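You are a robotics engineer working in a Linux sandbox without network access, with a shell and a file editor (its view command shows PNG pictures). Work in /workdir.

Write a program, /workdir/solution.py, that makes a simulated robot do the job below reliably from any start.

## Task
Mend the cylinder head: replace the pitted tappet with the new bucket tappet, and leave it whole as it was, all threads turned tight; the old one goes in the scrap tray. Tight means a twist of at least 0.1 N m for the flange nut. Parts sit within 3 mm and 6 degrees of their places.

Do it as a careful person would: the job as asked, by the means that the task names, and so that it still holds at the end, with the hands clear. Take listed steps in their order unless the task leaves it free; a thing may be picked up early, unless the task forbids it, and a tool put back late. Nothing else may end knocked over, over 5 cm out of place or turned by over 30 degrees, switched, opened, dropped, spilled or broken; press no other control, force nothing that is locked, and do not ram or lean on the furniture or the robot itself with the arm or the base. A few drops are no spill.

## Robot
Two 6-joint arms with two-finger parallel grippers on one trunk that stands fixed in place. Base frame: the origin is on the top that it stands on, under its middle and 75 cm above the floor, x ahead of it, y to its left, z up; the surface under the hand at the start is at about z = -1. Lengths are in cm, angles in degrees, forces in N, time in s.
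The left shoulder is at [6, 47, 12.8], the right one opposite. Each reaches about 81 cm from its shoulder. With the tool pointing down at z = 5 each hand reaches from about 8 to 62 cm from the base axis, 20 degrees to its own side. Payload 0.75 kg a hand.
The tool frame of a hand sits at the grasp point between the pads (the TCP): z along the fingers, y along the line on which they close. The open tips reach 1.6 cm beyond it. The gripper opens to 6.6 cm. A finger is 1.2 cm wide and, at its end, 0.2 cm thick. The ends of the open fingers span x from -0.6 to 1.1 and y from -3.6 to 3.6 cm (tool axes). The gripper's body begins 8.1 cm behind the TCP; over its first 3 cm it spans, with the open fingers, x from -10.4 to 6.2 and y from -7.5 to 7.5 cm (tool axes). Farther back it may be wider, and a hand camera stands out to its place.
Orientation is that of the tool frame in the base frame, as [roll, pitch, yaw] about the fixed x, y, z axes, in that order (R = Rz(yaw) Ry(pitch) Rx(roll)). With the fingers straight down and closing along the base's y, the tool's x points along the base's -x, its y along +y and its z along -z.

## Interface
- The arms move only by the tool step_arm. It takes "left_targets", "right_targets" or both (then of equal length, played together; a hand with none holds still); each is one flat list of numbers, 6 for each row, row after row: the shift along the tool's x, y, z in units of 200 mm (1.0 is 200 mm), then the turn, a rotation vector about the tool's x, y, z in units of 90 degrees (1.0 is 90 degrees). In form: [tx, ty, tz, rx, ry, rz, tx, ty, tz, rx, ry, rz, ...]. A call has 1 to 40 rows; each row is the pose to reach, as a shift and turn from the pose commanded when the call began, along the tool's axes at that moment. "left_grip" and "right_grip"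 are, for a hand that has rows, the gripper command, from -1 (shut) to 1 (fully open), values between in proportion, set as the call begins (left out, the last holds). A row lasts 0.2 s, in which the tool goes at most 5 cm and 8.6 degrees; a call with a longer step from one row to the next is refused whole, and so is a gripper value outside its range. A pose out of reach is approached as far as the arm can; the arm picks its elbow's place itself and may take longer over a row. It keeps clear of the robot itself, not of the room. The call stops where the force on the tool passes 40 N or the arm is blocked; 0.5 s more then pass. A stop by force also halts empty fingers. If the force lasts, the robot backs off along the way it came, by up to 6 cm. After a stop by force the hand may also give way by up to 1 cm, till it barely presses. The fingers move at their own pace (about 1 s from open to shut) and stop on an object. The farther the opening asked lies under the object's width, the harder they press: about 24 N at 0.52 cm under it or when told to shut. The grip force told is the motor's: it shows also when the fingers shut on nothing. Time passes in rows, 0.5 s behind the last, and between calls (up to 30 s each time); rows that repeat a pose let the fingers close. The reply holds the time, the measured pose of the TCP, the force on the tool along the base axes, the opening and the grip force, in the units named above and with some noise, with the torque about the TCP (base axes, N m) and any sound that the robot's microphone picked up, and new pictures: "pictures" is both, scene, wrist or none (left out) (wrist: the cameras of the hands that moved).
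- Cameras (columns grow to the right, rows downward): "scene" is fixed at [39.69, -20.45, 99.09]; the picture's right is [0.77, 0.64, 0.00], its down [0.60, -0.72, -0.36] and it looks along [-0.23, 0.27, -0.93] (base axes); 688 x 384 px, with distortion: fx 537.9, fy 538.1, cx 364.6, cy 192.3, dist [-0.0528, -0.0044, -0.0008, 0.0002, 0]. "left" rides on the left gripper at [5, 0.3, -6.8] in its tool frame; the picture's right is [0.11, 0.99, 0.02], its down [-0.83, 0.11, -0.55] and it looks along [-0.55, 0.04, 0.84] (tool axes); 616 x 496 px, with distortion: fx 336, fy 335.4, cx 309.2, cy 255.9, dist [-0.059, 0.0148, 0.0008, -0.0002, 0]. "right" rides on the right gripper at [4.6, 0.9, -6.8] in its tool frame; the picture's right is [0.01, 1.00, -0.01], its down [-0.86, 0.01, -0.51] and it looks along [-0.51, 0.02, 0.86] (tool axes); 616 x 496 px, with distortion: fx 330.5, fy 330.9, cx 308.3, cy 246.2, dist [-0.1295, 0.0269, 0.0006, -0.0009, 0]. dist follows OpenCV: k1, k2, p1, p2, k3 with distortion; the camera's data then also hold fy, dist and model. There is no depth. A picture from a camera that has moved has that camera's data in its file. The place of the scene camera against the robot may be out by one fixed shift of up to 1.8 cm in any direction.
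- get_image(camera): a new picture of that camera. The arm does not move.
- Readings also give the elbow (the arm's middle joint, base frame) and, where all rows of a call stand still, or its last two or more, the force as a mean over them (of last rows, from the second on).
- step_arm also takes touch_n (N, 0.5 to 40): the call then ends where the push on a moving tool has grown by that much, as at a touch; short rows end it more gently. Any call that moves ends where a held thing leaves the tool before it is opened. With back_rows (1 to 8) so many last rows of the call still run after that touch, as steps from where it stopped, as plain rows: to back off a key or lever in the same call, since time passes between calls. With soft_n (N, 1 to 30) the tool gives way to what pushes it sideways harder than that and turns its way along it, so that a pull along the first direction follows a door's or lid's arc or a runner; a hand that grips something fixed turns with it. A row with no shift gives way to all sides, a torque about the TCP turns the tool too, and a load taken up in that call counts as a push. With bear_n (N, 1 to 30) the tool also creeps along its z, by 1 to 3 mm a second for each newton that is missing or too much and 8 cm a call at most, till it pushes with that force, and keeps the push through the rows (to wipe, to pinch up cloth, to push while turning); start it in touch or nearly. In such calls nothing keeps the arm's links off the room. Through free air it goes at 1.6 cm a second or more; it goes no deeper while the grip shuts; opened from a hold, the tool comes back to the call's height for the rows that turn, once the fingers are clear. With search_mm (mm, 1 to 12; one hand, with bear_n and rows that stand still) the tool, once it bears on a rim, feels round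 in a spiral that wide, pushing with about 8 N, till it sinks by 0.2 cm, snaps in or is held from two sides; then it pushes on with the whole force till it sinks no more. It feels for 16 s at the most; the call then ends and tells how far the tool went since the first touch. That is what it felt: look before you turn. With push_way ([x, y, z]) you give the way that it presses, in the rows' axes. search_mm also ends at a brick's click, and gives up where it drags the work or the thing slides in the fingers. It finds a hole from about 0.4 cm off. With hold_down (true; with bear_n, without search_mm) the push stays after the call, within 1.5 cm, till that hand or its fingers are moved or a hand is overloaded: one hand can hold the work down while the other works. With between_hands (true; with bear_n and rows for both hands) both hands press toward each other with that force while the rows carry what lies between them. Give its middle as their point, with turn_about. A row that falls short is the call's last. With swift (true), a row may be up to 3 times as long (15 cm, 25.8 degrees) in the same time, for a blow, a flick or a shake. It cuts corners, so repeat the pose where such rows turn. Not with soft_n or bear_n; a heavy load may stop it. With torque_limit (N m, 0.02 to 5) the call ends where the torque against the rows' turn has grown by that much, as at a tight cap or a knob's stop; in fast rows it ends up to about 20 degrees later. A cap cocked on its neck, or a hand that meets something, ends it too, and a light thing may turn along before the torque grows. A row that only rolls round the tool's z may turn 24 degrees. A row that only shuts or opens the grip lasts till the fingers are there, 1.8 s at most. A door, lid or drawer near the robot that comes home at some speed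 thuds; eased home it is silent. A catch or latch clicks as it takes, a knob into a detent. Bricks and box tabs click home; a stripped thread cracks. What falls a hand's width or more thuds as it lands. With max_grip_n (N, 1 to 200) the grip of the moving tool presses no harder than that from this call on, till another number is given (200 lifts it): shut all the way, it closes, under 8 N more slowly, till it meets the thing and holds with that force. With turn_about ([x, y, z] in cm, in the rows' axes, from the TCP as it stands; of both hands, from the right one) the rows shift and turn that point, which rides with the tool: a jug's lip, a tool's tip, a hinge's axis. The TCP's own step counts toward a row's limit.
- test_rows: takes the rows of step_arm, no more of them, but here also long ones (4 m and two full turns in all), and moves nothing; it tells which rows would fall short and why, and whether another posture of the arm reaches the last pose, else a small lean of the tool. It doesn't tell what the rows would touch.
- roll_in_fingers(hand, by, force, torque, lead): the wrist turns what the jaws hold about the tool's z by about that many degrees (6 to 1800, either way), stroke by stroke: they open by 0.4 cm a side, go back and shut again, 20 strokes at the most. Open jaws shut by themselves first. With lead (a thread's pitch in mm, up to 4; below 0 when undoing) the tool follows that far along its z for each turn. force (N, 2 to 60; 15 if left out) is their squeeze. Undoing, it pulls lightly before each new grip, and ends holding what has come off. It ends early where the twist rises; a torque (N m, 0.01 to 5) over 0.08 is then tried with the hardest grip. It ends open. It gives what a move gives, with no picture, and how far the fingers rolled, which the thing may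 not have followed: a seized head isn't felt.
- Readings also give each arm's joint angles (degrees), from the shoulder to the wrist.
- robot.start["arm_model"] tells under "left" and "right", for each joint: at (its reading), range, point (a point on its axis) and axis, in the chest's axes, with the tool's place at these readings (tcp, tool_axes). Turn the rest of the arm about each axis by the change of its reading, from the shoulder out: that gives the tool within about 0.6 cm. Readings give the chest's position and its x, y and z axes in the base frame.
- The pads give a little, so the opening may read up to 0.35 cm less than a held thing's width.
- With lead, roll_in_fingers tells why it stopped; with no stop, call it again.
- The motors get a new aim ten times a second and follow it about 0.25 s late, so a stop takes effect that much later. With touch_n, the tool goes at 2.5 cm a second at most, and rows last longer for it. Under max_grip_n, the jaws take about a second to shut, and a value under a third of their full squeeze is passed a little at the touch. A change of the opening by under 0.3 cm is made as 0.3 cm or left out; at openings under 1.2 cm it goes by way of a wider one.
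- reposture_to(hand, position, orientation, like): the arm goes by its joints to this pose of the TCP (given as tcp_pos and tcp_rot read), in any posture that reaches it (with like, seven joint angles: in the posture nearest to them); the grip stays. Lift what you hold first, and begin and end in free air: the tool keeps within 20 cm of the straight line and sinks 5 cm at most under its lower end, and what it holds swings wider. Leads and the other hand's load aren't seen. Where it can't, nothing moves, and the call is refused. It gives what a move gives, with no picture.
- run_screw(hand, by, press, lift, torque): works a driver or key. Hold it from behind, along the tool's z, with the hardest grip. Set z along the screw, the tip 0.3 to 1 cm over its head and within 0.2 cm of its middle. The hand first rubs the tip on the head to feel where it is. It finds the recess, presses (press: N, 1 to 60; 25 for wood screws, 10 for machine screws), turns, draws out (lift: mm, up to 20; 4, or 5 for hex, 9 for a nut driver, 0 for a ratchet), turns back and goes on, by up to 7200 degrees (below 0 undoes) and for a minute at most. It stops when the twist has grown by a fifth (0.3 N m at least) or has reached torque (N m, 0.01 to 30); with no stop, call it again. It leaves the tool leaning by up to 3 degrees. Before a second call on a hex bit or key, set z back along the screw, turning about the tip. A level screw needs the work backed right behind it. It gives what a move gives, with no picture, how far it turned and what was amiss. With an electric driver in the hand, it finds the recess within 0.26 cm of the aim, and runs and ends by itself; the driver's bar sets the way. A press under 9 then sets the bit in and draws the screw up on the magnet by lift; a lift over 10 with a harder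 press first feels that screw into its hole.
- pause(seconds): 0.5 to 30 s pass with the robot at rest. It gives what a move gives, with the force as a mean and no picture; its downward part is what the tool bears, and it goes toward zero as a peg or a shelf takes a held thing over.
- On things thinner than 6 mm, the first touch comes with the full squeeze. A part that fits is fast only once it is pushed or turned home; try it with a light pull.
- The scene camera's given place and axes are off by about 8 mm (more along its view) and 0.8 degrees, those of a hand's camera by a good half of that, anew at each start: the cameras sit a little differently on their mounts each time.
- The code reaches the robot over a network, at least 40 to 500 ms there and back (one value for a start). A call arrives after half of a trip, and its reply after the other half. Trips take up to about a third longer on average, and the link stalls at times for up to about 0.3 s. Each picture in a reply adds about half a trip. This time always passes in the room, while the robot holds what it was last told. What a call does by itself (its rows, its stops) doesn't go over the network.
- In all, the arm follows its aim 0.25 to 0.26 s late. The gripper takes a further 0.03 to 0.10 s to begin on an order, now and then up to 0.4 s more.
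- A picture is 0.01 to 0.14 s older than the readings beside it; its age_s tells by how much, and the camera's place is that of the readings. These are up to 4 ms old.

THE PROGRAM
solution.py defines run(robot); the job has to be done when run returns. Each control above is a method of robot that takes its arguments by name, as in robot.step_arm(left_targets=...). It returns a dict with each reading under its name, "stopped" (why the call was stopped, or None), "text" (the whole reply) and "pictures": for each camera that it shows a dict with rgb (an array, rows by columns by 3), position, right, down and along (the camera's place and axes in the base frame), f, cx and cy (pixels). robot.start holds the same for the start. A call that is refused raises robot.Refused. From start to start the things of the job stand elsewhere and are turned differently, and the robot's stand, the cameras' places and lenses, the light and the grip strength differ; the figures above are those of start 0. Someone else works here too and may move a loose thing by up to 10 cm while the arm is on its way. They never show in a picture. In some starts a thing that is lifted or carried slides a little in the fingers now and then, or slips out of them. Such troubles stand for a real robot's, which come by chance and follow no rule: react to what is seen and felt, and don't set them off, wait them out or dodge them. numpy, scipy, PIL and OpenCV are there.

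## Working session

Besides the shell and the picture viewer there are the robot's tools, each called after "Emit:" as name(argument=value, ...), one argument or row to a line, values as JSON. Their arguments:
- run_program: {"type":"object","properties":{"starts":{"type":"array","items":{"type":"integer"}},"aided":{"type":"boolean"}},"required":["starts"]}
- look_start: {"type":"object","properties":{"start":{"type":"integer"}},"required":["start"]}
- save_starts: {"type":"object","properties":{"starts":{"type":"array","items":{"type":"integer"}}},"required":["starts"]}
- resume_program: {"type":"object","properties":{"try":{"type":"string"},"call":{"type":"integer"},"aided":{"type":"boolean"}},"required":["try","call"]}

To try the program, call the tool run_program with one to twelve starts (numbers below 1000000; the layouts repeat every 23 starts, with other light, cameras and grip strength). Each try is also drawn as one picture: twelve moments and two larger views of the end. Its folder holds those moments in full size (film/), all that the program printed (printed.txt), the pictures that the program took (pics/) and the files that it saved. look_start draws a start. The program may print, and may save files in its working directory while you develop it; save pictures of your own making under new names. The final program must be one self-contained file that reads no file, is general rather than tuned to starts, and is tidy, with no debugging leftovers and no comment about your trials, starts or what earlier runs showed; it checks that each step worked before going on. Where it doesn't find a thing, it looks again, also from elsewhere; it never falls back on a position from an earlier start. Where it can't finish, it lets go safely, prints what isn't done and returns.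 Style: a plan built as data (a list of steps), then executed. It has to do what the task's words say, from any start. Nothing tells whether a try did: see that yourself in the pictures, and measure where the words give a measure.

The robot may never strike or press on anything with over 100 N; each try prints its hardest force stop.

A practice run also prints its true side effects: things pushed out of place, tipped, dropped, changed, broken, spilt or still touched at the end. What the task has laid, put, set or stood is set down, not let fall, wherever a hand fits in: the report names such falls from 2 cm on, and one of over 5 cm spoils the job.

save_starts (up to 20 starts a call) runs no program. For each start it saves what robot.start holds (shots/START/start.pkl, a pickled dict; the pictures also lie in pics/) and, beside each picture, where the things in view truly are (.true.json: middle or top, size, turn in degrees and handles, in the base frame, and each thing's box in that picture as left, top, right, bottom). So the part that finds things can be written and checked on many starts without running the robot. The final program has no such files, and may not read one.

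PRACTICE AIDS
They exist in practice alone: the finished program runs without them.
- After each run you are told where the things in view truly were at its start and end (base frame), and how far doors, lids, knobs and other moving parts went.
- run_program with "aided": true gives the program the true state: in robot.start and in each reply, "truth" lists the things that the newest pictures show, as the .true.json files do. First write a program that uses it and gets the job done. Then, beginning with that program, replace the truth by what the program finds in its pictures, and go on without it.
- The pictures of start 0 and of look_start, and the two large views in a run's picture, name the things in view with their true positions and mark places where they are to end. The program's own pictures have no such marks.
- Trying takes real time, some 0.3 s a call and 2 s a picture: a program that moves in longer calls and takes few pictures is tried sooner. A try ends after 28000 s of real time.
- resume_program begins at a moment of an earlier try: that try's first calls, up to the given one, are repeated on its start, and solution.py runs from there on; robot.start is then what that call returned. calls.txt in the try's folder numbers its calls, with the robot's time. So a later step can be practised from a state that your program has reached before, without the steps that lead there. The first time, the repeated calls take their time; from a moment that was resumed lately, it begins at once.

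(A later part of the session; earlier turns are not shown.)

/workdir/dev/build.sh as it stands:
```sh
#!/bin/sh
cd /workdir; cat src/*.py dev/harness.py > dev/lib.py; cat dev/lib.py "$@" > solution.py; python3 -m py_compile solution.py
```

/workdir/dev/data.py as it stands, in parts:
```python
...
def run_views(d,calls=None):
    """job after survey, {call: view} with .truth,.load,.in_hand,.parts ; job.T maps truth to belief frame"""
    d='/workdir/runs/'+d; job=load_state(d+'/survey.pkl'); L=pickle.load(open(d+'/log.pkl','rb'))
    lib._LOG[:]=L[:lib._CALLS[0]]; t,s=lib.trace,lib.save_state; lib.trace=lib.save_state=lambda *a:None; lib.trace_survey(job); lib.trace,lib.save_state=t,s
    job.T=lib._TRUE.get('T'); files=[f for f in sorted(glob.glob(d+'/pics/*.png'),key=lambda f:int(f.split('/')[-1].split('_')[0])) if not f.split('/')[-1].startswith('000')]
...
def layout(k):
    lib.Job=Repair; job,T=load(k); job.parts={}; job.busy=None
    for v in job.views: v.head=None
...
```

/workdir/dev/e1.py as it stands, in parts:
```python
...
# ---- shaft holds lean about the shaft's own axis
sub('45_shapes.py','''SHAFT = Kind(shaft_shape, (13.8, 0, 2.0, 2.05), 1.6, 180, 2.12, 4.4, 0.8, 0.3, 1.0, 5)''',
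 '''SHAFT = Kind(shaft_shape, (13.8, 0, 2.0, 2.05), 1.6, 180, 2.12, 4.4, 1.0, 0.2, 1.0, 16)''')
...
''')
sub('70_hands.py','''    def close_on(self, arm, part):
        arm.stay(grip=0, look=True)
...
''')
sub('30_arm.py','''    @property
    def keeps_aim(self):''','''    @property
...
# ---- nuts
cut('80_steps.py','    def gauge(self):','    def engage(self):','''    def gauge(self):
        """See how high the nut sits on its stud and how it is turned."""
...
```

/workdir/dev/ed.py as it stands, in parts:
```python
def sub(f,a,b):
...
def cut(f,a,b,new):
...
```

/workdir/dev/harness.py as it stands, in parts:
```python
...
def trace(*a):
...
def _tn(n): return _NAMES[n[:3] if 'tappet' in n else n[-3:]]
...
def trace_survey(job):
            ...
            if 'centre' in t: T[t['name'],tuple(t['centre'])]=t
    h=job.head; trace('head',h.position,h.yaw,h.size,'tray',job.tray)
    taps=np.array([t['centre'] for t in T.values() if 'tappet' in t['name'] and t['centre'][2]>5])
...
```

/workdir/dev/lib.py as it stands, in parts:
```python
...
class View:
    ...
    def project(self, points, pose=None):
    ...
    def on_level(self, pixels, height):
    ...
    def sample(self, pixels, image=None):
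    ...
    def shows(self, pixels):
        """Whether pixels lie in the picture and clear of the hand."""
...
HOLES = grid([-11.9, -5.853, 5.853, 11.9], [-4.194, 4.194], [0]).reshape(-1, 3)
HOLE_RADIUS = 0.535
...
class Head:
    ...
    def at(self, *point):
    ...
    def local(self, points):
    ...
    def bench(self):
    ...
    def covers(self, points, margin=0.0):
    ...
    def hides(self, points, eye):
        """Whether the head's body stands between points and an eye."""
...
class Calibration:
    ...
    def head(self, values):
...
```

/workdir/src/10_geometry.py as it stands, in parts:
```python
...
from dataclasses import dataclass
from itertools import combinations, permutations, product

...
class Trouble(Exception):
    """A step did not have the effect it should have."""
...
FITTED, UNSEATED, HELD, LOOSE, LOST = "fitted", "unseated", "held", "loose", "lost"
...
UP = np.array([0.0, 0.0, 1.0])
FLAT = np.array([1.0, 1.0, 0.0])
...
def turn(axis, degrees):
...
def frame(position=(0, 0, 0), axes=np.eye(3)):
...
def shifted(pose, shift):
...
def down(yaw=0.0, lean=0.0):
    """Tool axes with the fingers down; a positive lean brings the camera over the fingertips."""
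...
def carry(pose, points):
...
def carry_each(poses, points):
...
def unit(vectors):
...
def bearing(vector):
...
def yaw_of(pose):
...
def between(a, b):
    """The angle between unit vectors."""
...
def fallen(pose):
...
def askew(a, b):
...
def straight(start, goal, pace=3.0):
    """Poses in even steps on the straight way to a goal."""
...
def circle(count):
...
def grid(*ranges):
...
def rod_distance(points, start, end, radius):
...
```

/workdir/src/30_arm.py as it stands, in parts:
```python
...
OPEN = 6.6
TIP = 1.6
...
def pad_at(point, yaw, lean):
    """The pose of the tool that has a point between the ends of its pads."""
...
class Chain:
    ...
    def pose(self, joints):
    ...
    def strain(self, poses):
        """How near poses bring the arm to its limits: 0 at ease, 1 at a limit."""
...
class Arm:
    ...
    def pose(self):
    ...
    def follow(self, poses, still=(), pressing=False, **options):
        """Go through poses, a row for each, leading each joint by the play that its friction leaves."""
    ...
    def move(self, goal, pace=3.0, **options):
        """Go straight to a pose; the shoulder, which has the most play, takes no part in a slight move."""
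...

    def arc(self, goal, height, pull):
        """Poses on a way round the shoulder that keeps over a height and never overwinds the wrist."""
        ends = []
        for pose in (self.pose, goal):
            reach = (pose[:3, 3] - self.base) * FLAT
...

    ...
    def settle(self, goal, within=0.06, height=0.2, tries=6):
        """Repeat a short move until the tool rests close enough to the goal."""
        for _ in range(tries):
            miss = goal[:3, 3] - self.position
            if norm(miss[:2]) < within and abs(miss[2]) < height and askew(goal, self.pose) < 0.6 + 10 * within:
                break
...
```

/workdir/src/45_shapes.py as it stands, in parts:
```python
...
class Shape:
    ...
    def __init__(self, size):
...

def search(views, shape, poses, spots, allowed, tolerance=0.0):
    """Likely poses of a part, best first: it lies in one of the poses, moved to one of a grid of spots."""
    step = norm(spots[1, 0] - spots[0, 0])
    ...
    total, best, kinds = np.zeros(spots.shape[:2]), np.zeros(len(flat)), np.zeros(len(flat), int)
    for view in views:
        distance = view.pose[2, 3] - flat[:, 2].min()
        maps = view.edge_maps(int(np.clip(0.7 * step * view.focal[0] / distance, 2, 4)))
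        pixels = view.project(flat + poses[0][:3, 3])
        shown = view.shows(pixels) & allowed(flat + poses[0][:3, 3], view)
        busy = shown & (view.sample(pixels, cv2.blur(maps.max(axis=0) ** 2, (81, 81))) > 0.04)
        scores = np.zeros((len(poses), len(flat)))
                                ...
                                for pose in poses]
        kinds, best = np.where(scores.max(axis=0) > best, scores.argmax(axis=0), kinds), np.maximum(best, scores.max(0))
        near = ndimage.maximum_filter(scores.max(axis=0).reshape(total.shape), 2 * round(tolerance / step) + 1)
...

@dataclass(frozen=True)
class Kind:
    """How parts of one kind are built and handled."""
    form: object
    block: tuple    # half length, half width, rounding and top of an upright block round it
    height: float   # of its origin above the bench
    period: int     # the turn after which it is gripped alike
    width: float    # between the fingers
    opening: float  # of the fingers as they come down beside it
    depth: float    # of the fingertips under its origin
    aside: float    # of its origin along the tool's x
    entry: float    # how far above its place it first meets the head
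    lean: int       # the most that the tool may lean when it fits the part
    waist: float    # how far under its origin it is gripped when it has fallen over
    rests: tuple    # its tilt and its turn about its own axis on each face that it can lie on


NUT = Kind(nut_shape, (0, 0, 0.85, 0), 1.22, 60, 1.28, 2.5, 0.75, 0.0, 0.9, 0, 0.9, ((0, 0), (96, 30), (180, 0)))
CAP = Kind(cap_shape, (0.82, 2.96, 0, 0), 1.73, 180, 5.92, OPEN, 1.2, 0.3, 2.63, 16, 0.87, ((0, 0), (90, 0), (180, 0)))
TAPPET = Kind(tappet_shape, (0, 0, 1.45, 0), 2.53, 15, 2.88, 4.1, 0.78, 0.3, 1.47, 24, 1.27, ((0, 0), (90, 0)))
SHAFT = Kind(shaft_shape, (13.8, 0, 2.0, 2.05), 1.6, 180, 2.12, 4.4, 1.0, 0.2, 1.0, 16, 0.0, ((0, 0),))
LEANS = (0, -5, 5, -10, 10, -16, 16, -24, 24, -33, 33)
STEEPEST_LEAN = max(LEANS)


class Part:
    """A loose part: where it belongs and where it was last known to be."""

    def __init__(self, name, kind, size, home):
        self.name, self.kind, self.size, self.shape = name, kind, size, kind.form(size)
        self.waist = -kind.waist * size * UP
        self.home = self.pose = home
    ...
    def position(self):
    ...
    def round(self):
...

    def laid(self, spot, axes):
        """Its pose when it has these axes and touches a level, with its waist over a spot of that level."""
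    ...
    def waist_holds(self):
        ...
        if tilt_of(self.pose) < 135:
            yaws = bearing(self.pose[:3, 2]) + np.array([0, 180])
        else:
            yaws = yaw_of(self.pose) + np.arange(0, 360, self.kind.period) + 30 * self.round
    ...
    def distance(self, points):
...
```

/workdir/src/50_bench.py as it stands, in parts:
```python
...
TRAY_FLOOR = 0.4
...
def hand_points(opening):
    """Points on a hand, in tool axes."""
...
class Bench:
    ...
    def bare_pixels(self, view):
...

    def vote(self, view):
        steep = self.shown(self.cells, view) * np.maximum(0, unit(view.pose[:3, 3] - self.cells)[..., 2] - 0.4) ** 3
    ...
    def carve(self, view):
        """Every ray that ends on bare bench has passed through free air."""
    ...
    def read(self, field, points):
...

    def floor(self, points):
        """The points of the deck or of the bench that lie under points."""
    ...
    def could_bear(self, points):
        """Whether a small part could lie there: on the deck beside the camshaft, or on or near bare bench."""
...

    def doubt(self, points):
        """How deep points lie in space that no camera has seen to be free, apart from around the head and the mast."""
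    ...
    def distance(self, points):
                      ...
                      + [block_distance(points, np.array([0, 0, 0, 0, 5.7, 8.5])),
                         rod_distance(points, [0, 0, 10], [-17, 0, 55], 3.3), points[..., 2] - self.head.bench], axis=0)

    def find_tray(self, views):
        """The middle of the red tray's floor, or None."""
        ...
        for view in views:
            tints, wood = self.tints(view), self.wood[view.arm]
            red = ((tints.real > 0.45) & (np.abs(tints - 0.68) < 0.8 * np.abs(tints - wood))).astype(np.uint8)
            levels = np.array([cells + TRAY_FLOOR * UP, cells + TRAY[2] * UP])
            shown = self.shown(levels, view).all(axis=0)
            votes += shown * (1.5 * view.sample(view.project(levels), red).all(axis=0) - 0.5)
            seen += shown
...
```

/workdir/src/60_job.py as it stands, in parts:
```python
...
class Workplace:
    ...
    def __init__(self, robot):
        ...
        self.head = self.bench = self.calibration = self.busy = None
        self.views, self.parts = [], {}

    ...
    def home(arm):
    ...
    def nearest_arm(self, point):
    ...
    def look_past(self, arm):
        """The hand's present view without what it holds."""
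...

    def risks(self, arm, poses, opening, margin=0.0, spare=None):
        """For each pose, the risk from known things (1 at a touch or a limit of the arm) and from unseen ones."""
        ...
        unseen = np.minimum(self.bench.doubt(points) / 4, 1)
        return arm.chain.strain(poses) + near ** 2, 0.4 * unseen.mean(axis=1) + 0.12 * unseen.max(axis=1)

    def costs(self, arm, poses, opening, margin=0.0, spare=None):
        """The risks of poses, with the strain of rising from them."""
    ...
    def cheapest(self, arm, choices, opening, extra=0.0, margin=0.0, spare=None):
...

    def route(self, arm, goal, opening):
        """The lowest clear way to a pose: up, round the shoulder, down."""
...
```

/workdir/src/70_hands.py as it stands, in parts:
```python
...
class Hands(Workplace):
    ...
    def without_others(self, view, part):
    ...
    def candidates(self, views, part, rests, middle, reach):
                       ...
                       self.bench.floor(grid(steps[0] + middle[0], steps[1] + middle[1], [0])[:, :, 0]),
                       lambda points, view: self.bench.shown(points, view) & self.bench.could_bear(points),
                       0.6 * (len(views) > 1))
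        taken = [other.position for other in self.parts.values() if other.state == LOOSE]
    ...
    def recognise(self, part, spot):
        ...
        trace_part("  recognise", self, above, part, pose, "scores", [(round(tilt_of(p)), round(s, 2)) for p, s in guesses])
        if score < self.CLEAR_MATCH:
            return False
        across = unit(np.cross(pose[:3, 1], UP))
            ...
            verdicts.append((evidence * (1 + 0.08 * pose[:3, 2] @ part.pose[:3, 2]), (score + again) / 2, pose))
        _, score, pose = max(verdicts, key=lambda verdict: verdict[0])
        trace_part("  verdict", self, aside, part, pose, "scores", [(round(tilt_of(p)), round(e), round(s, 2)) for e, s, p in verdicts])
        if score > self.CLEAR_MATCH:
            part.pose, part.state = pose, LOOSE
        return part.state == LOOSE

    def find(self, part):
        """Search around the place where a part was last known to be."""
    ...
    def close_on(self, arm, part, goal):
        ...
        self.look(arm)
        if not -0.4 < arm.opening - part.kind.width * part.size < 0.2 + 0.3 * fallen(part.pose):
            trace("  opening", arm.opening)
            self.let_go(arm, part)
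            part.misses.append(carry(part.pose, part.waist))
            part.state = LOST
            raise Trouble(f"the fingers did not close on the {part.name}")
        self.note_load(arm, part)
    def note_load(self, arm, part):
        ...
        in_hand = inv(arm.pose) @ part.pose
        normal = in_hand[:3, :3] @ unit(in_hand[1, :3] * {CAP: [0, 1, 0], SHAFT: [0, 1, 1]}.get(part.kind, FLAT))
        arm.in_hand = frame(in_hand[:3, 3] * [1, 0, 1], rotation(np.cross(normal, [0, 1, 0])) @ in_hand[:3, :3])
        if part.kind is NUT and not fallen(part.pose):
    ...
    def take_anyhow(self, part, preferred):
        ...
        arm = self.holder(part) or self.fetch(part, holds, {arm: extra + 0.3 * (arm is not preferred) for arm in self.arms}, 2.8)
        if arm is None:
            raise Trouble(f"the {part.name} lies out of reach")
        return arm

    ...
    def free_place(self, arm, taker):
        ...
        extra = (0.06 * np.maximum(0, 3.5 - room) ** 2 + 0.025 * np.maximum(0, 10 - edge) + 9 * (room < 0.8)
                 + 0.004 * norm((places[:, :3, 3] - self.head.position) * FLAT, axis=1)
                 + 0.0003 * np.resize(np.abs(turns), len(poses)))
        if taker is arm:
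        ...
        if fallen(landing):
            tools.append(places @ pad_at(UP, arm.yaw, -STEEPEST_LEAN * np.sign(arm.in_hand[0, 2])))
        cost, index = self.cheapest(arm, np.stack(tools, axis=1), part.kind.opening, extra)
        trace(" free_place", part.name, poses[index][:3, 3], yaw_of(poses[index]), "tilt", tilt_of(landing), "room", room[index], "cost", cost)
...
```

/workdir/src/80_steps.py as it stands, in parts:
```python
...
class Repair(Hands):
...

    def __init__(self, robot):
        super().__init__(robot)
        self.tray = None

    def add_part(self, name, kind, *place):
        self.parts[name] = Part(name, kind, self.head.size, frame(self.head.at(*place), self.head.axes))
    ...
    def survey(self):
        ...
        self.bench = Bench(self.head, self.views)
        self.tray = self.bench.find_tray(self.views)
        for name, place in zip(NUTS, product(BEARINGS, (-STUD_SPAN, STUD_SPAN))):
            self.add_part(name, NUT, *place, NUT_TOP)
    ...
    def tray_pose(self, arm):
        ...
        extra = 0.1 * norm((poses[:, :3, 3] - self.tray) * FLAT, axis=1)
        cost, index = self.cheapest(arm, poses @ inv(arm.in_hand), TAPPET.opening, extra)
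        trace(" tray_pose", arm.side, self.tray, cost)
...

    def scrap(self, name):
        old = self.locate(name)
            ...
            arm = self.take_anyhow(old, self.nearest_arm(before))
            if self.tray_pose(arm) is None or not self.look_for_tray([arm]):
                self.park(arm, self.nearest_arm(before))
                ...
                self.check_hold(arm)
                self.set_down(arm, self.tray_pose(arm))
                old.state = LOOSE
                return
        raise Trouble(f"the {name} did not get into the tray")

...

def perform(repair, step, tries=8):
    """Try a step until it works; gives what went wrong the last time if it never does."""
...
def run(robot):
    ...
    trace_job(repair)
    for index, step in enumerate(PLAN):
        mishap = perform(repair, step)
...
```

```bash
cd /workdir/dev && python3 - <<'E'
from ed import *
# ---- arm
sub('30_arm.py','def arc(self, goal, height, pull):','def arc(self, start, goal, height, pull):')
sub('30_arm.py','for pose in (self.pose, goal):','for pose in (start, goal):')
sub('30_arm.py','''        """Repeat a short move until the tool rests close enough to the goal."""
        for _ in range(tries):
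            miss = goal[:3, 3] - self.position
''','''        """Repeat a short move until the tool rests close enough to the goal, or on something above it."""
        for _ in range(tries):
            miss = goal[:3, 3] - self.position
            if miss[2] < 0 and self.push > 24:
                self.move(shifted(self.pose, 0.1 * UP))
                break
''')
# ---- shapes
sub('45_shapes.py','np.array([0, 180])\n','np.arange(0, 360, 90 if self.round else 180)\n')
sub('45_shapes.py','''def search(views, shape, poses, spots, allowed, tolerance=0.0):
    """Likely poses of a part, best first: it lies in one of the poses, moved to one of a grid of spots."""''','''def search(views, shape, poses, spots, promise, tolerance=0.0):
    """Likely poses of a part, best first: it lies in one of the poses, moved to a promising one of a grid of spots."""''')
sub('45_shapes.py','''        shown = view.shows(pixels) & allowed(flat + poses[0][:3, 3], view)
''','''        likely = promise(flat, view)
        shown = view.shows(pixels) & (likely > 0.15)
''')
sub('45_shapes.py','''        kinds, best = np.where(scores''','''        scores += 0.3 * (likely - 0.6)
        kinds, best = np.where(scores''')
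# ---- bench
sub('50_bench.py','''        for view in views:
            self.carve(view)
''','''        for view in views:
            self.carve(view)
        self.tray = self.find_tray(views)
''')
sub('50_bench.py','''    def vote(self, view):''','''    def red_pixels(self, view):
        tints = self.tints(view)
        return ((tints.real > 0.45) & (np.abs(tints - 0.68) < 0.8 * np.abs(tints - self.wood[view.arm]))).astype(np.uint8)

    def deck_pixels(self, view):
        """The pixels that show the bare deck or its holes."""
        pixels = grid(*map(np.arange, view.grey.shape))[..., ::-1]
        points = view.on_level(pixels, self.head.position[2])
        inside, tints = self.head.covers(points, -0.8), self.tints(view)
        plain = inside & (np.abs(self.head.local(points)[..., 1]) > 3) & (view.covered == 0)
        if not plain.any():
            return plain
        usual = np.median(tints.real[plain]) + 1j * np.median(tints.imag[plain])
        holes = np.min([norm(points - hole, axis=-1) for hole in self.head.at(HOLES)], axis=0) < HOLE_RADIUS
        return inside & (holes | (np.abs(tints - usual) < 0.09) & (view.grey > 0.55 * np.median(view.grey[plain])))

    def vote(self, view):''')
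cut('50_bench.py','    def floor','    def doubt','''    def in_tray(self, points, radius):
        return self.tray is not None and norm((points - self.tray)[..., :2], axis=-1) < radius

    def floor(self, points):
        """The points of the deck, the tray or the bench that lie under points."""
        level = np.where(self.head.covers(points), self.head.position[2], self.head.bench + TRAY_FLOOR * self.in_tray(points, 5.5))
        return points * FLAT + level[..., None] * UP

    def promise(self, part, spots, view):
        """How much each spot looks as if it bore something as large as a part, with bare ground around it."""
        def share(radius):
            pixels = view.project(spots[:, None] + radius * circle(12) + part.height / 2 * UP)
            shown = view.shows(pixels)
            return (view.sample(pixels, ground) * shown).sum(axis=1) / np.maximum(shown.sum(axis=1), 6)

        ground = self.bare_pixels(view) | self.red_pixels(view) | self.deck_pixels(view)
        free = self.shown(spots + part.height * UP, view) & (self.distance(spots + 0.6 * UP) > 0.3)
        return free * share(0.9 + 1.1 * sum(part.kind.block[1:3])) * (1 - 0.6 * share(0.45))

''')
sub('50_bench.py','points[..., 2] - self.head.bench], axis=0)','points[..., 2] - self.head.bench + 0.6], axis=0)')
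sub('50_bench.py','''            tints, wood = self.tints(view), self.wood[view.arm]
            red = ((tints.real > 0.45) & (np.abs(tints - 0.68) < 0.8 * np.abs(tints - wood))).astype(np.uint8)
''','')
sub('50_bench.py','view.project(levels), red)','view.project(levels), self.red_pixels(view))')
# ---- workplace
cut('60_job.py','    def risks','    def costs','''    def clearance(self, points, spare=None):
        """How far points are from the fixed things and from the parts that rest somewhere."""
        return np.min([self.bench.distance(points)] + [part.distance(points) for part in self.parts.values()
                                                       if part is not spare and part.state not in (HELD, LOST)], axis=0)

    def risks(self, arm, poses, opening, margin=0.0, spare=None):
        """For each pose, the risk from known things (1 at a touch or a limit of the arm) and from unseen ones."""
        points = hand_points(opening)
        body = np.nonzero(points[:, 2] < -5)[0]
        wanted = margin + 0.15 + 0.08 * (TIP - points[:, 2])
        if arm.load and margin:
            load = carry(arm.in_hand, arm.load.shape.points[::len(arm.load.shape.points) // 60])
            points, wanted = np.r_[points, load], np.r_[wanted, margin * (0.7 + 0.08 * norm(load, axis=1))]
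        points = carry_each(poses, points)
        gaps = [self.clearance(points, spare)]
        gaps += [rod_distance(points, other.base * FLAT, other.base, 7.5) for other in self.arms]
        gaps += [rod_distance(points, *carry(self.home(other), [[0, 0, -9], [0, 0, -20]]), 10)
                 for other in self.arms if other is not arm]
        near = np.maximum(0, 1 - np.min(gaps, axis=0) / wanted).max(axis=1)
        unseen = np.minimum(self.bench.doubt(points) / 4, 1)
        low = np.clip(np.minimum(3 * unseen, self.head.bench + 5.5 - points[..., 2]), 0, 1)[:, body].max(axis=1)
        return arm.chain.strain(poses) + near ** 2, 0.4 * unseen.mean(axis=1) + 0.12 * unseen.max(axis=1) + 0.9 * low

''')
cut('60_job.py','    def route',None,'''    def route(self, arm, start, goal, opening):
        """The cost and the poses of the lowest clear way between two poses: up, round the shoulder, down."""
        if norm((goal - start)[:2, 3]) < 0.7 and askew(goal, start) < 6:
            return 0.0, straight(start, goal, 2.0)
        floor, best = min(start[2, 3], goal[2, 3]), (np.inf, [])
        for effort, rise, pull in sorted((0.006 * rise + 0.004 * pull, rise, pull)
                                         for rise in (0, 1.5, *range(3, 28, 2)) for pull in (0, 5, 10, 16)):
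            if effort >= best[0]:
                break
            level = arm.arc(start, goal, floor + rise, pull)
            up, descent = straight(start, level[0], 2.0)[:-1], straight(level[-1], goal, 2.0)
            known, unseen = self.risks(arm, np.array(up + level + descent), opening, 1.6)
            cost = effort + known[len(up):-len(descent)].max() + 0.15 * unseen.sum()
            best = min(best, (cost, up + level[:1] + level + level[-1:] + descent), key=lambda way: way[0])
        return best

    def way_to(self, arm, goal, opening):
        """The route to a pose and its cost; by way of the hand's home where that is clearly safer."""
        cost, way = self.route(arm, arm.pose, goal, opening)
        if cost > 0.5:
            first, out = self.route(arm, arm.pose, self.home(arm), opening)
            second, back = self.route(arm, self.home(arm), goal, opening)
            if first + second < cost - 0.1:
                return first + second, out + back
        return cost, way

    def travel(self, arm, goal, grip=None, look=False):
        """Bring a hand to a pose in free air, after the other hand has made way."""
        if self.busy not in (None, arm):
            self.travel(self.busy, self.home(self.busy))
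        self.busy = arm
        if not self.head.covers(goal[:3, 3], 2):
            arm.fix = np.eye(4)
        for _ in range(3):
            cost, way = self.way_to(arm, goal, max(arm.opening, grip or 0))
            trace("  route", arm.side, goal[:3, 3], yaw_of(goal), "cost", cost, "top", max(p[2, 3] for p in way), len(way)) if cost else None
            reply = arm.follow(way, grip=grip, look=look)
            if norm(goal[:3, 3] - arm.position) < 1.5:
                return
            trace("  SHORT", goal[:3, 3] - arm.position, reply["stopped"])
            if reply["stopped"]:
                self.stops.append(arm.pose)
                arm.move(shifted(arm.pose, 2 * UP + unit((arm.base - arm.position) * FLAT)))
            if norm((goal - arm.pose)[:2, 3]) < 5:
                self.stops.append(goal)
                break
        raise Trouble(f"the {arm.side} hand does not get where it should")

    def look_at(self, arm, point, distance, across=None):
        """A view of a point from about that far, from above or slantwise along a level direction; None if out of reach."""
        sight = arm.eye[:3, 3] + distance * arm.eye[:3, :3] @ unit(np.array([0, -0.48 if arm.load else -0.25, 1]))
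        poses = np.array([frame(point - down(yaw, lean) @ sight, down(yaw, lean))
                          for yaw in range(0, 360, 20) for lean in (20, 10, 0, -12, -24)])
        eyes = (poses @ arm.eye)[:, :3, 3]
        rays = unit(eyes - point)
        extra = 0.3 * (1 - rays[:, 2]) + 2.0 * self.head.hides(point, eyes) + 0.0003 * between(poses[:, :3, 1], arm.pose[:3, 1])
        if across is not None:
            screened = self.clearance(point + np.arange(1.5, 6, 0.5)[:, None, None] * rays).min(axis=0) < 0.3
            extra += np.abs(0.65 - np.abs(rays @ across)) + 0.6 * screened
        cost, index = self.cheapest(arm, poses, OPEN, extra, margin=1.0)
        if cost > 1.8 or self.way_to(arm, poses[index], OPEN)[0] > 1.0:
            return None
        self.travel(arm, poses[index], grip=None if arm.load else OPEN, look=True)
        return self.look_past(arm)


''')
sub('60_job.py','self.views, self.parts = [], {}','self.views, self.parts, self.stops = [], {}, []')
sub('60_job.py','''        return arm.chain.strain(poses) + near ** 2, 0.4''','''        barred = sum(0.5 * (norm((poses - stop)[:, :3] * [6, 6, 6, 1], axis=(1, 2)) < 8) for stop in self.stops)
        return arm.chain.strain(poses) + near ** 2 + barred, 0.4''')
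# ---- hands
sub('70_hands.py','''                       lambda points, view: self.bench.shown(points, view) & self.bench.could_bear(points),
                       0.6 * (len(views) > 1))''','''                       partial(self.bench.promise, part), 0.6 * (len(views) > 1))''')
sub('10_geometry.py','from itertools','from functools import partial\nfrom itertools')
sub('70_hands.py','''        if score < self.CLEAR_MATCH:
            return False''','''        if score < self.CLEAR_MATCH - 0.08:
            return False''')
sub('70_hands.py','''        _, score, pose = max(verdicts''','''        evidence, score, pose = max(verdicts''')
sub('70_hands.py','''        if score > self.CLEAR_MATCH:
            part.pose, part.state = pose, LOOSE
        return part.state == LOOSE

    def find''','''        if score > self.CLEAR_MATCH and evidence > 15:
            part.pose, part.state = pose, LOOSE
        return part.state == LOOSE

    def find''')
sub('70_hands.py','''if not -0.4 < arm.opening - part.kind.width * part.size < 0.2 + 0.3 * fallen(part.pose):''','''if abs(arm.opening + 0.1 - part.kind.width * part.size) > 0.3 + 0.25 * fallen(part.pose):''')
sub('70_hands.py','''        normal = in_hand[:3, :3] @ unit(in_hand[1, :3] * {CAP: [0, 1, 0], SHAFT: [0, 1, 1]}.get(part.kind, FLAT))
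''','''        faces = {CAP: [0, 1, 0], SHAFT: [0, 1, 1]}.get(part.kind, UP if abs(in_hand[1, 2]) > 0.7 else FLAT)
        normal = in_hand[:3, :3] @ unit(in_hand[1, :3] * faces)
''')
sub('70_hands.py','''            tools.append(places @ pad_at(UP, arm.yaw, -STEEPEST_LEAN * np.sign(arm.in_hand[0, 2])))
''','''            yaw, lean = (180, -STEEPEST_LEAN) if arm.in_hand[0, 2] > 0 else (0, STEEPEST_LEAN)
            tools.append(places @ pad_at(UP, bearing(landing[:, 2]) + yaw, lean))
''')
sub('70_hands.py','''                 + 0.004 * norm((places[:, :3, 3] - self.head.position) * FLAT, axis=1)
''','''                 + sum(0.0025 * norm(places[:, :2, 3] - near[:2], axis=1) for near in (self.head.position, arm.position))
''')
sub('70_hands.py','''        if arm is None:
            raise Trouble(f"the {part.name} lies out of reach")''','''        if arm is None:
            part.note_miss()
            raise Trouble(f"the {part.name} lies out of reach")''')
sub('70_hands.py','''            part.misses.append(carry(part.pose, part.waist))
            part.state = LOST
''','''            part.note_miss()
''')
sub('45_shapes.py','''    def laid(self''','''    def note_miss(self):
        """It could not be taken from where it was thought to be; a spot that fails twice is not tried again."""
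        self.misses.append(carry(self.pose, self.waist))
        self.state = LOST

    def laid(self''')
# ---- steps
s=open('/workdir/src/80_steps.py').read()
s=s.replace('''    def __init__(self, robot):
        super().__init__(robot)
        self.tray = None

''','').replace('        self.tray = self.bench.find_tray(self.views)\n','').replace('self.tray_pose','self.TP').replace('self.tray','self.bench.tray').replace('self.TP','self.tray_pose')
open('/workdir/src/80_steps.py','w').write(s)
cut('80_steps.py','    def scrap','            before = self.bench.tray','''    def draw_out(self, name):
        old = self.parts[name]
        if old.state == LOST:
            with suppress(Trouble):
                self.find(old)
        if old.state in (FITTED, UNSEATED):
            self.take_out(old, self.nearest_arm(old.position if self.bench.tray is None else self.bench.tray))

    def scrap(self, name):
        old = self.parts[name]
        if self.bench.tray is None and not self.look_for_tray([self.holder(old)] if old.state == HELD else self.arms):
            raise Trouble("the scrap tray was not found")
        for _ in range(7):
            if old.state == LOST:
                self.find(old)
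            if old.state == LOOSE and self.bench.in_tray(carry(old.pose, old.waist), 5.5):
                return
''')
sub('80_steps.py','''                self.set_down(arm, self.tray_pose(arm))
                old.state = LOOSE
                return
''','''                self.set_down(arm, self.tray_pose(arm))
''')
cut('80_steps.py','        poses = np.array([frame(self.bench.tray + arm.load.height','        cost, index = self.cheapest(arm, poses @ inv(arm.in_hand), TAPPET','''        shifts, turns = np.r_[np.zeros((1, 3)), circle(6)], range(0, 360, 15)
        poses = np.array([arm.load.laid(self.bench.tray + shift, turn("z", yaw) @ self.landing(arm))
                          for shift in shifts for yaw in turns])
        extra = 0.1 * norm(shifts, axis=1).repeat(len(turns))
''')
cut('80_steps.py','@dataclass(frozen=True)\nclass Step','def perform','''@dataclass(frozen=True)
class Step:
    title: str
    action: object
    names: tuple = ()
    blocking: bool = True  # whether the later steps cannot be done without it

    def __str__(self):
        return self.title.format(*self.names)


def for_each(names, title, action, blocking=True):
    return [Step(title, action, (name,), blocking) for name in names]


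PLAN = [
    Step("look over the bench", Repair.survey),
    Step("find the {}", Repair.find_spare, ("new tappet",)),
    *for_each(NUTS + CAPS + ["camshaft"], "take the {} off and lay it aside", Repair.take_off),
    Step("find the {}", Repair.spot_pitted, ("pitted tappet",)),
    Step("draw the {} out of its seat", Repair.draw_out, ("pitted tappet",)),
    Step("put the {} in the scrap tray", Repair.scrap, ("pitted tappet",), blocking=False),
    Step("fit the {} in place of the {}", Repair.fit_tappet, ("new tappet", "pitted tappet")),
    *for_each(["camshaft"] + CAPS, "put the {} back", Repair.put_back),
    *for_each(NUTS, "screw the {} on", Repair.screw_on, blocking=False),
    *for_each(NUTS, "turn the {} tight", Repair.tighten, blocking=False),
    Step("take the hands clear", Repair.withdraw),
]


''')
cut('80_steps.py','    for index, step in enumerate(PLAN):',None,'''    undone = []
    for index, step in enumerate(PLAN):
        mishap = perform(repair, step)
        if mishap:
            repair.break_off()
            undone.append(f"{step} ({mishap})")
            if step.blocking:
                undone += map(str, PLAN[index + 1:-1])
                break
    print(f"Not done: {'; '.join(undone)}." if undone else "The head is mended.")
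''')
s=open('harness.py').read().replace('job.tray','job.bench.tray'); open('harness.py','w').write(s)
E
cd ..; dev/build.sh dev/exp12.py; grep -h "sight pitted" runs/02[12]_start*/trace.txt | sed 's/.*score//; s/moved.*//' | tr '\n' ' '; cd dev; cat > t10.py <<'E'
from data import *
import time,re
lib.trace=lambda *a: None
for d in sys.argv[1:]:
    L=open(f'../runs/{d}/trace.txt').read().split('\n'); want={}
    for i,l in enumerate(L):
        if 'DROPPED' in l or 'slipped' in l:
            for m in L[i:i+12]:
                g=re.match(r'\[(\d+)\] +candidate (.*?) [\d.]+ \[',m)
                if g: want[int(g.group(1))]=g.group(2); break
    job,V=run_views(d,list(want))
    if not hasattr(job.bench,'tray'): job.bench.tray=job.tray
    for c,v in V.items():
        job.add_part('new tappet',TAPPET,0,0,0); v.head=job.head
        for n,(p,s) in v.parts.items():
            if n in job.parts: job.parts[n].pose,job.parts[n].state=p,s
        part=job.parts[want[c]]; t=time.time(); out=[]
        lib.trace=lambda *a: out.append(a)
        job.candidates([job.without_others(v,part)],part,part.kind.rests,part.position,18)
        T=[carry(job.T,x['centre']) for x in v.truth if x['name']==lib._tn(part.name)]
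        print(d,c,part.name,[(round(float(o[2]),2),'OK' if T and min(norm((o[3]-x)[:2]) for x in T)<1.3 else '-') for o in out],round(time.time()-t),'s')
E
sed -i "s/    lib._LOG\[:\]=L/    job.bench.__dict__.setdefault('tray',getattr(job,'tray',None)); job.__dict__.setdefault('stops',[]); lib._LOG[:]=L/" data.py; sed -i 's/job.parts={}; job.busy=None/job.parts={}; job.busy=None; job.stops=[]/' data.py
(python3 t10.py 024_start0 024_start3 024_start8 > /tmp/a.txt 2>&1 &  python3 t10.py 024_start14 024_start18 024_start21 > /tmp/b.txt 2>&1; wait); cat /tmp/a.txt /tmp/b.txt
```

```text
 0.77   0.57   0.78   0.77   0.82   0.85   0.73   0.85   0.85   0.76   0.81   0.88   0.71   0.88   0.79   0.86   0.86   0.83   0.79   0.88   0.81   0.82   0.76   0.81  024_start0 204 third nut [(0.33, 'OK'), (0.12, '-'), (0.12, '-')] 2 s
024_start0 239 second bearing cap [(0.25, 'OK'), (0.17, '-'), (0.03, '-')] 6 s
024_start0 250 second bearing cap [(0.33, 'OK'), (0.06, '-'), (0.04, '-')] 7 s
024_start0 286 fourth nut [(0.39, '-'), (0.23, '-'), (0.16, '-')] 2 s
024_start0 333 second bearing cap [(0.51, 'OK'), (0.22, '-'), (0.12, '-')] 7 s
024_start0 349 new tappet [(0.2, 'OK'), (0.18, '-'), (0.13, '-')] 1 s
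024_start0 385 third nut [(0.32, '-'), (0.23, '-'), (0.19, '-')] 3 s
024_start0 402 fourth nut [(0.29, '-'), (0.28, '-'), (0.27, '-')] 3 s
024_start0 430 new tappet [(0.49, 'OK'), (0.22, '-'), (0.04, '-')] 2 s
024_start3 172 first nut [(0.25, 'OK'), (0.15, '-'), (0.09, '-')] 3 s
024_start3 212 first bearing cap [(0.38, 'OK')] 8 s
024_start3 226 second nut [(0.44, 'OK'), (0.12, '-'), (0.01, '-')] 2 s
024_start3 288 first bearing cap [(0.44, 'OK'), (0.11, '-'), (0.07, '-')] 6 s
024_start3 325 new tappet [(0.35, 'OK'), (0.22, '-'), (0.17, '-')] 2 s
024_start3 337 first nut [(0.39, 'OK'), (0.29, '-'), (0.29, '-')] 3 s
024_start3 360 second nut [(0.21, '-'), (0.2, '-'), (0.19, '-')] 3 s
024_start3 372 new tappet [(0.17, '-'), (0.06, '-')] 2 s
024_start8 148 third nut [(0.39, '-'), (0.14, '-'), (0.13, '-')] 3 s
024_start8 186 second bearing cap [(0.42, 'OK'), (0.09, '-'), (0.04, '-')] 8 s
024_start8 197 fourth nut [(0.43, 'OK'), (0.19, '-'), (0.18, '-')] 3 s
024_start8 235 second bearing cap [(0.21, 'OK'), (0.21, '-'), (0.14, '-')] 6 s
024_start8 264 new tappet [(0.45, 'OK'), (0.13, '-'), (0.06, '-')] 2 s
024_start8 276 third nut [(0.29, 'OK'), (0.23, '-'), (0.22, '-')] 3 s
024_start8 291 fourth nut [(0.35, 'OK'), (0.33, 'OK'), (0.3, '-')] 3 s
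024_start8 311 new tappet [(0.46, 'OK'), (0.21, '-'), (0.09, '-')] 2 s
024_start14 157 first nut [(0.34, 'OK'), (0.2, '-'), (0.12, '-')] 3 s
024_start14 220 first bearing cap [(0.37, 'OK'), (0.07, '-')] 9 s
024_start14 344 second nut [(0.26, 'OK'), (0.18, '-'), (0.15, '-')] 3 s
024_start14 356 first bearing cap [(0.19, 'OK'), (0.17, '-'), (0.15, '-')] 5 s
024_start14 384 new tappet [(0.23, '-'), (0.09, '-'), (0.03, '-')] 2 s
024_start14 474 second nut [(0.34, 'OK'), (0.3, '-'), (0.21, '-')] 3 s
024_start18 177 third nut [(0.27, 'OK'), (0.13, '-'), (0.12, '-')] 3 s
024_start18 194 second bearing cap [(0.41, 'OK'), (0.19, '-'), (0.09, '-')] 9 s
024_start18 232 fourth nut [(0.36, 'OK'), (0.26, '-'), (0.18, '-')] 3 s
024_start18 264 second bearing cap [(0.33, 'OK'), (0.09, '-'), (0.08, '-')] 8 s
024_start18 320 new tappet [(0.41, 'OK'), (0.05, '-')] 2 s
024_start18 333 new tappet [(0.22, '-')] 2 s
024_start21 176 first nut [(0.29, 'OK'), (0.1, '-'), (0.07, '-')] 3 s
024_start21 188 first bearing cap [(0.26, '-'), (0.21, 'OK'), (0.15, '-')] 8 s
024_start21 232 second nut [(0.26, 'OK'), (0.13, '-'), (0.09, '-')] 3 s
024_start21 298 first bearing cap [(0.43, 'OK'), (0.18, '-'), (0.08, '-')] 8 s
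024_start21 382 new tappet [] 1 s
024_start21 423 first nut [(0.43, 'OK'), (0.21, '-'), (0.2, '-')] 3 s
024_start21 448 second nut [(0.24, '-'), (0.19, '-'), (0.18, 'OK')] 3 s
```

```bash
cd /workdir; ls; wc -l src/*.py
```

```text
__pycache__
dev
pics
runs
shots
solution.py
src
src_v1
src_v2
src_v3
start0
view
   152 src/10_geometry.py
   127 src/20_view.py
   252 src/30_arm.py
   135 src/40_head.py
   248 src/45_shapes.py
   176 src/50_bench.py
   185 src/60_job.py
   382 src/70_hands.py
   373 src/80_steps.py
  2030 total
```

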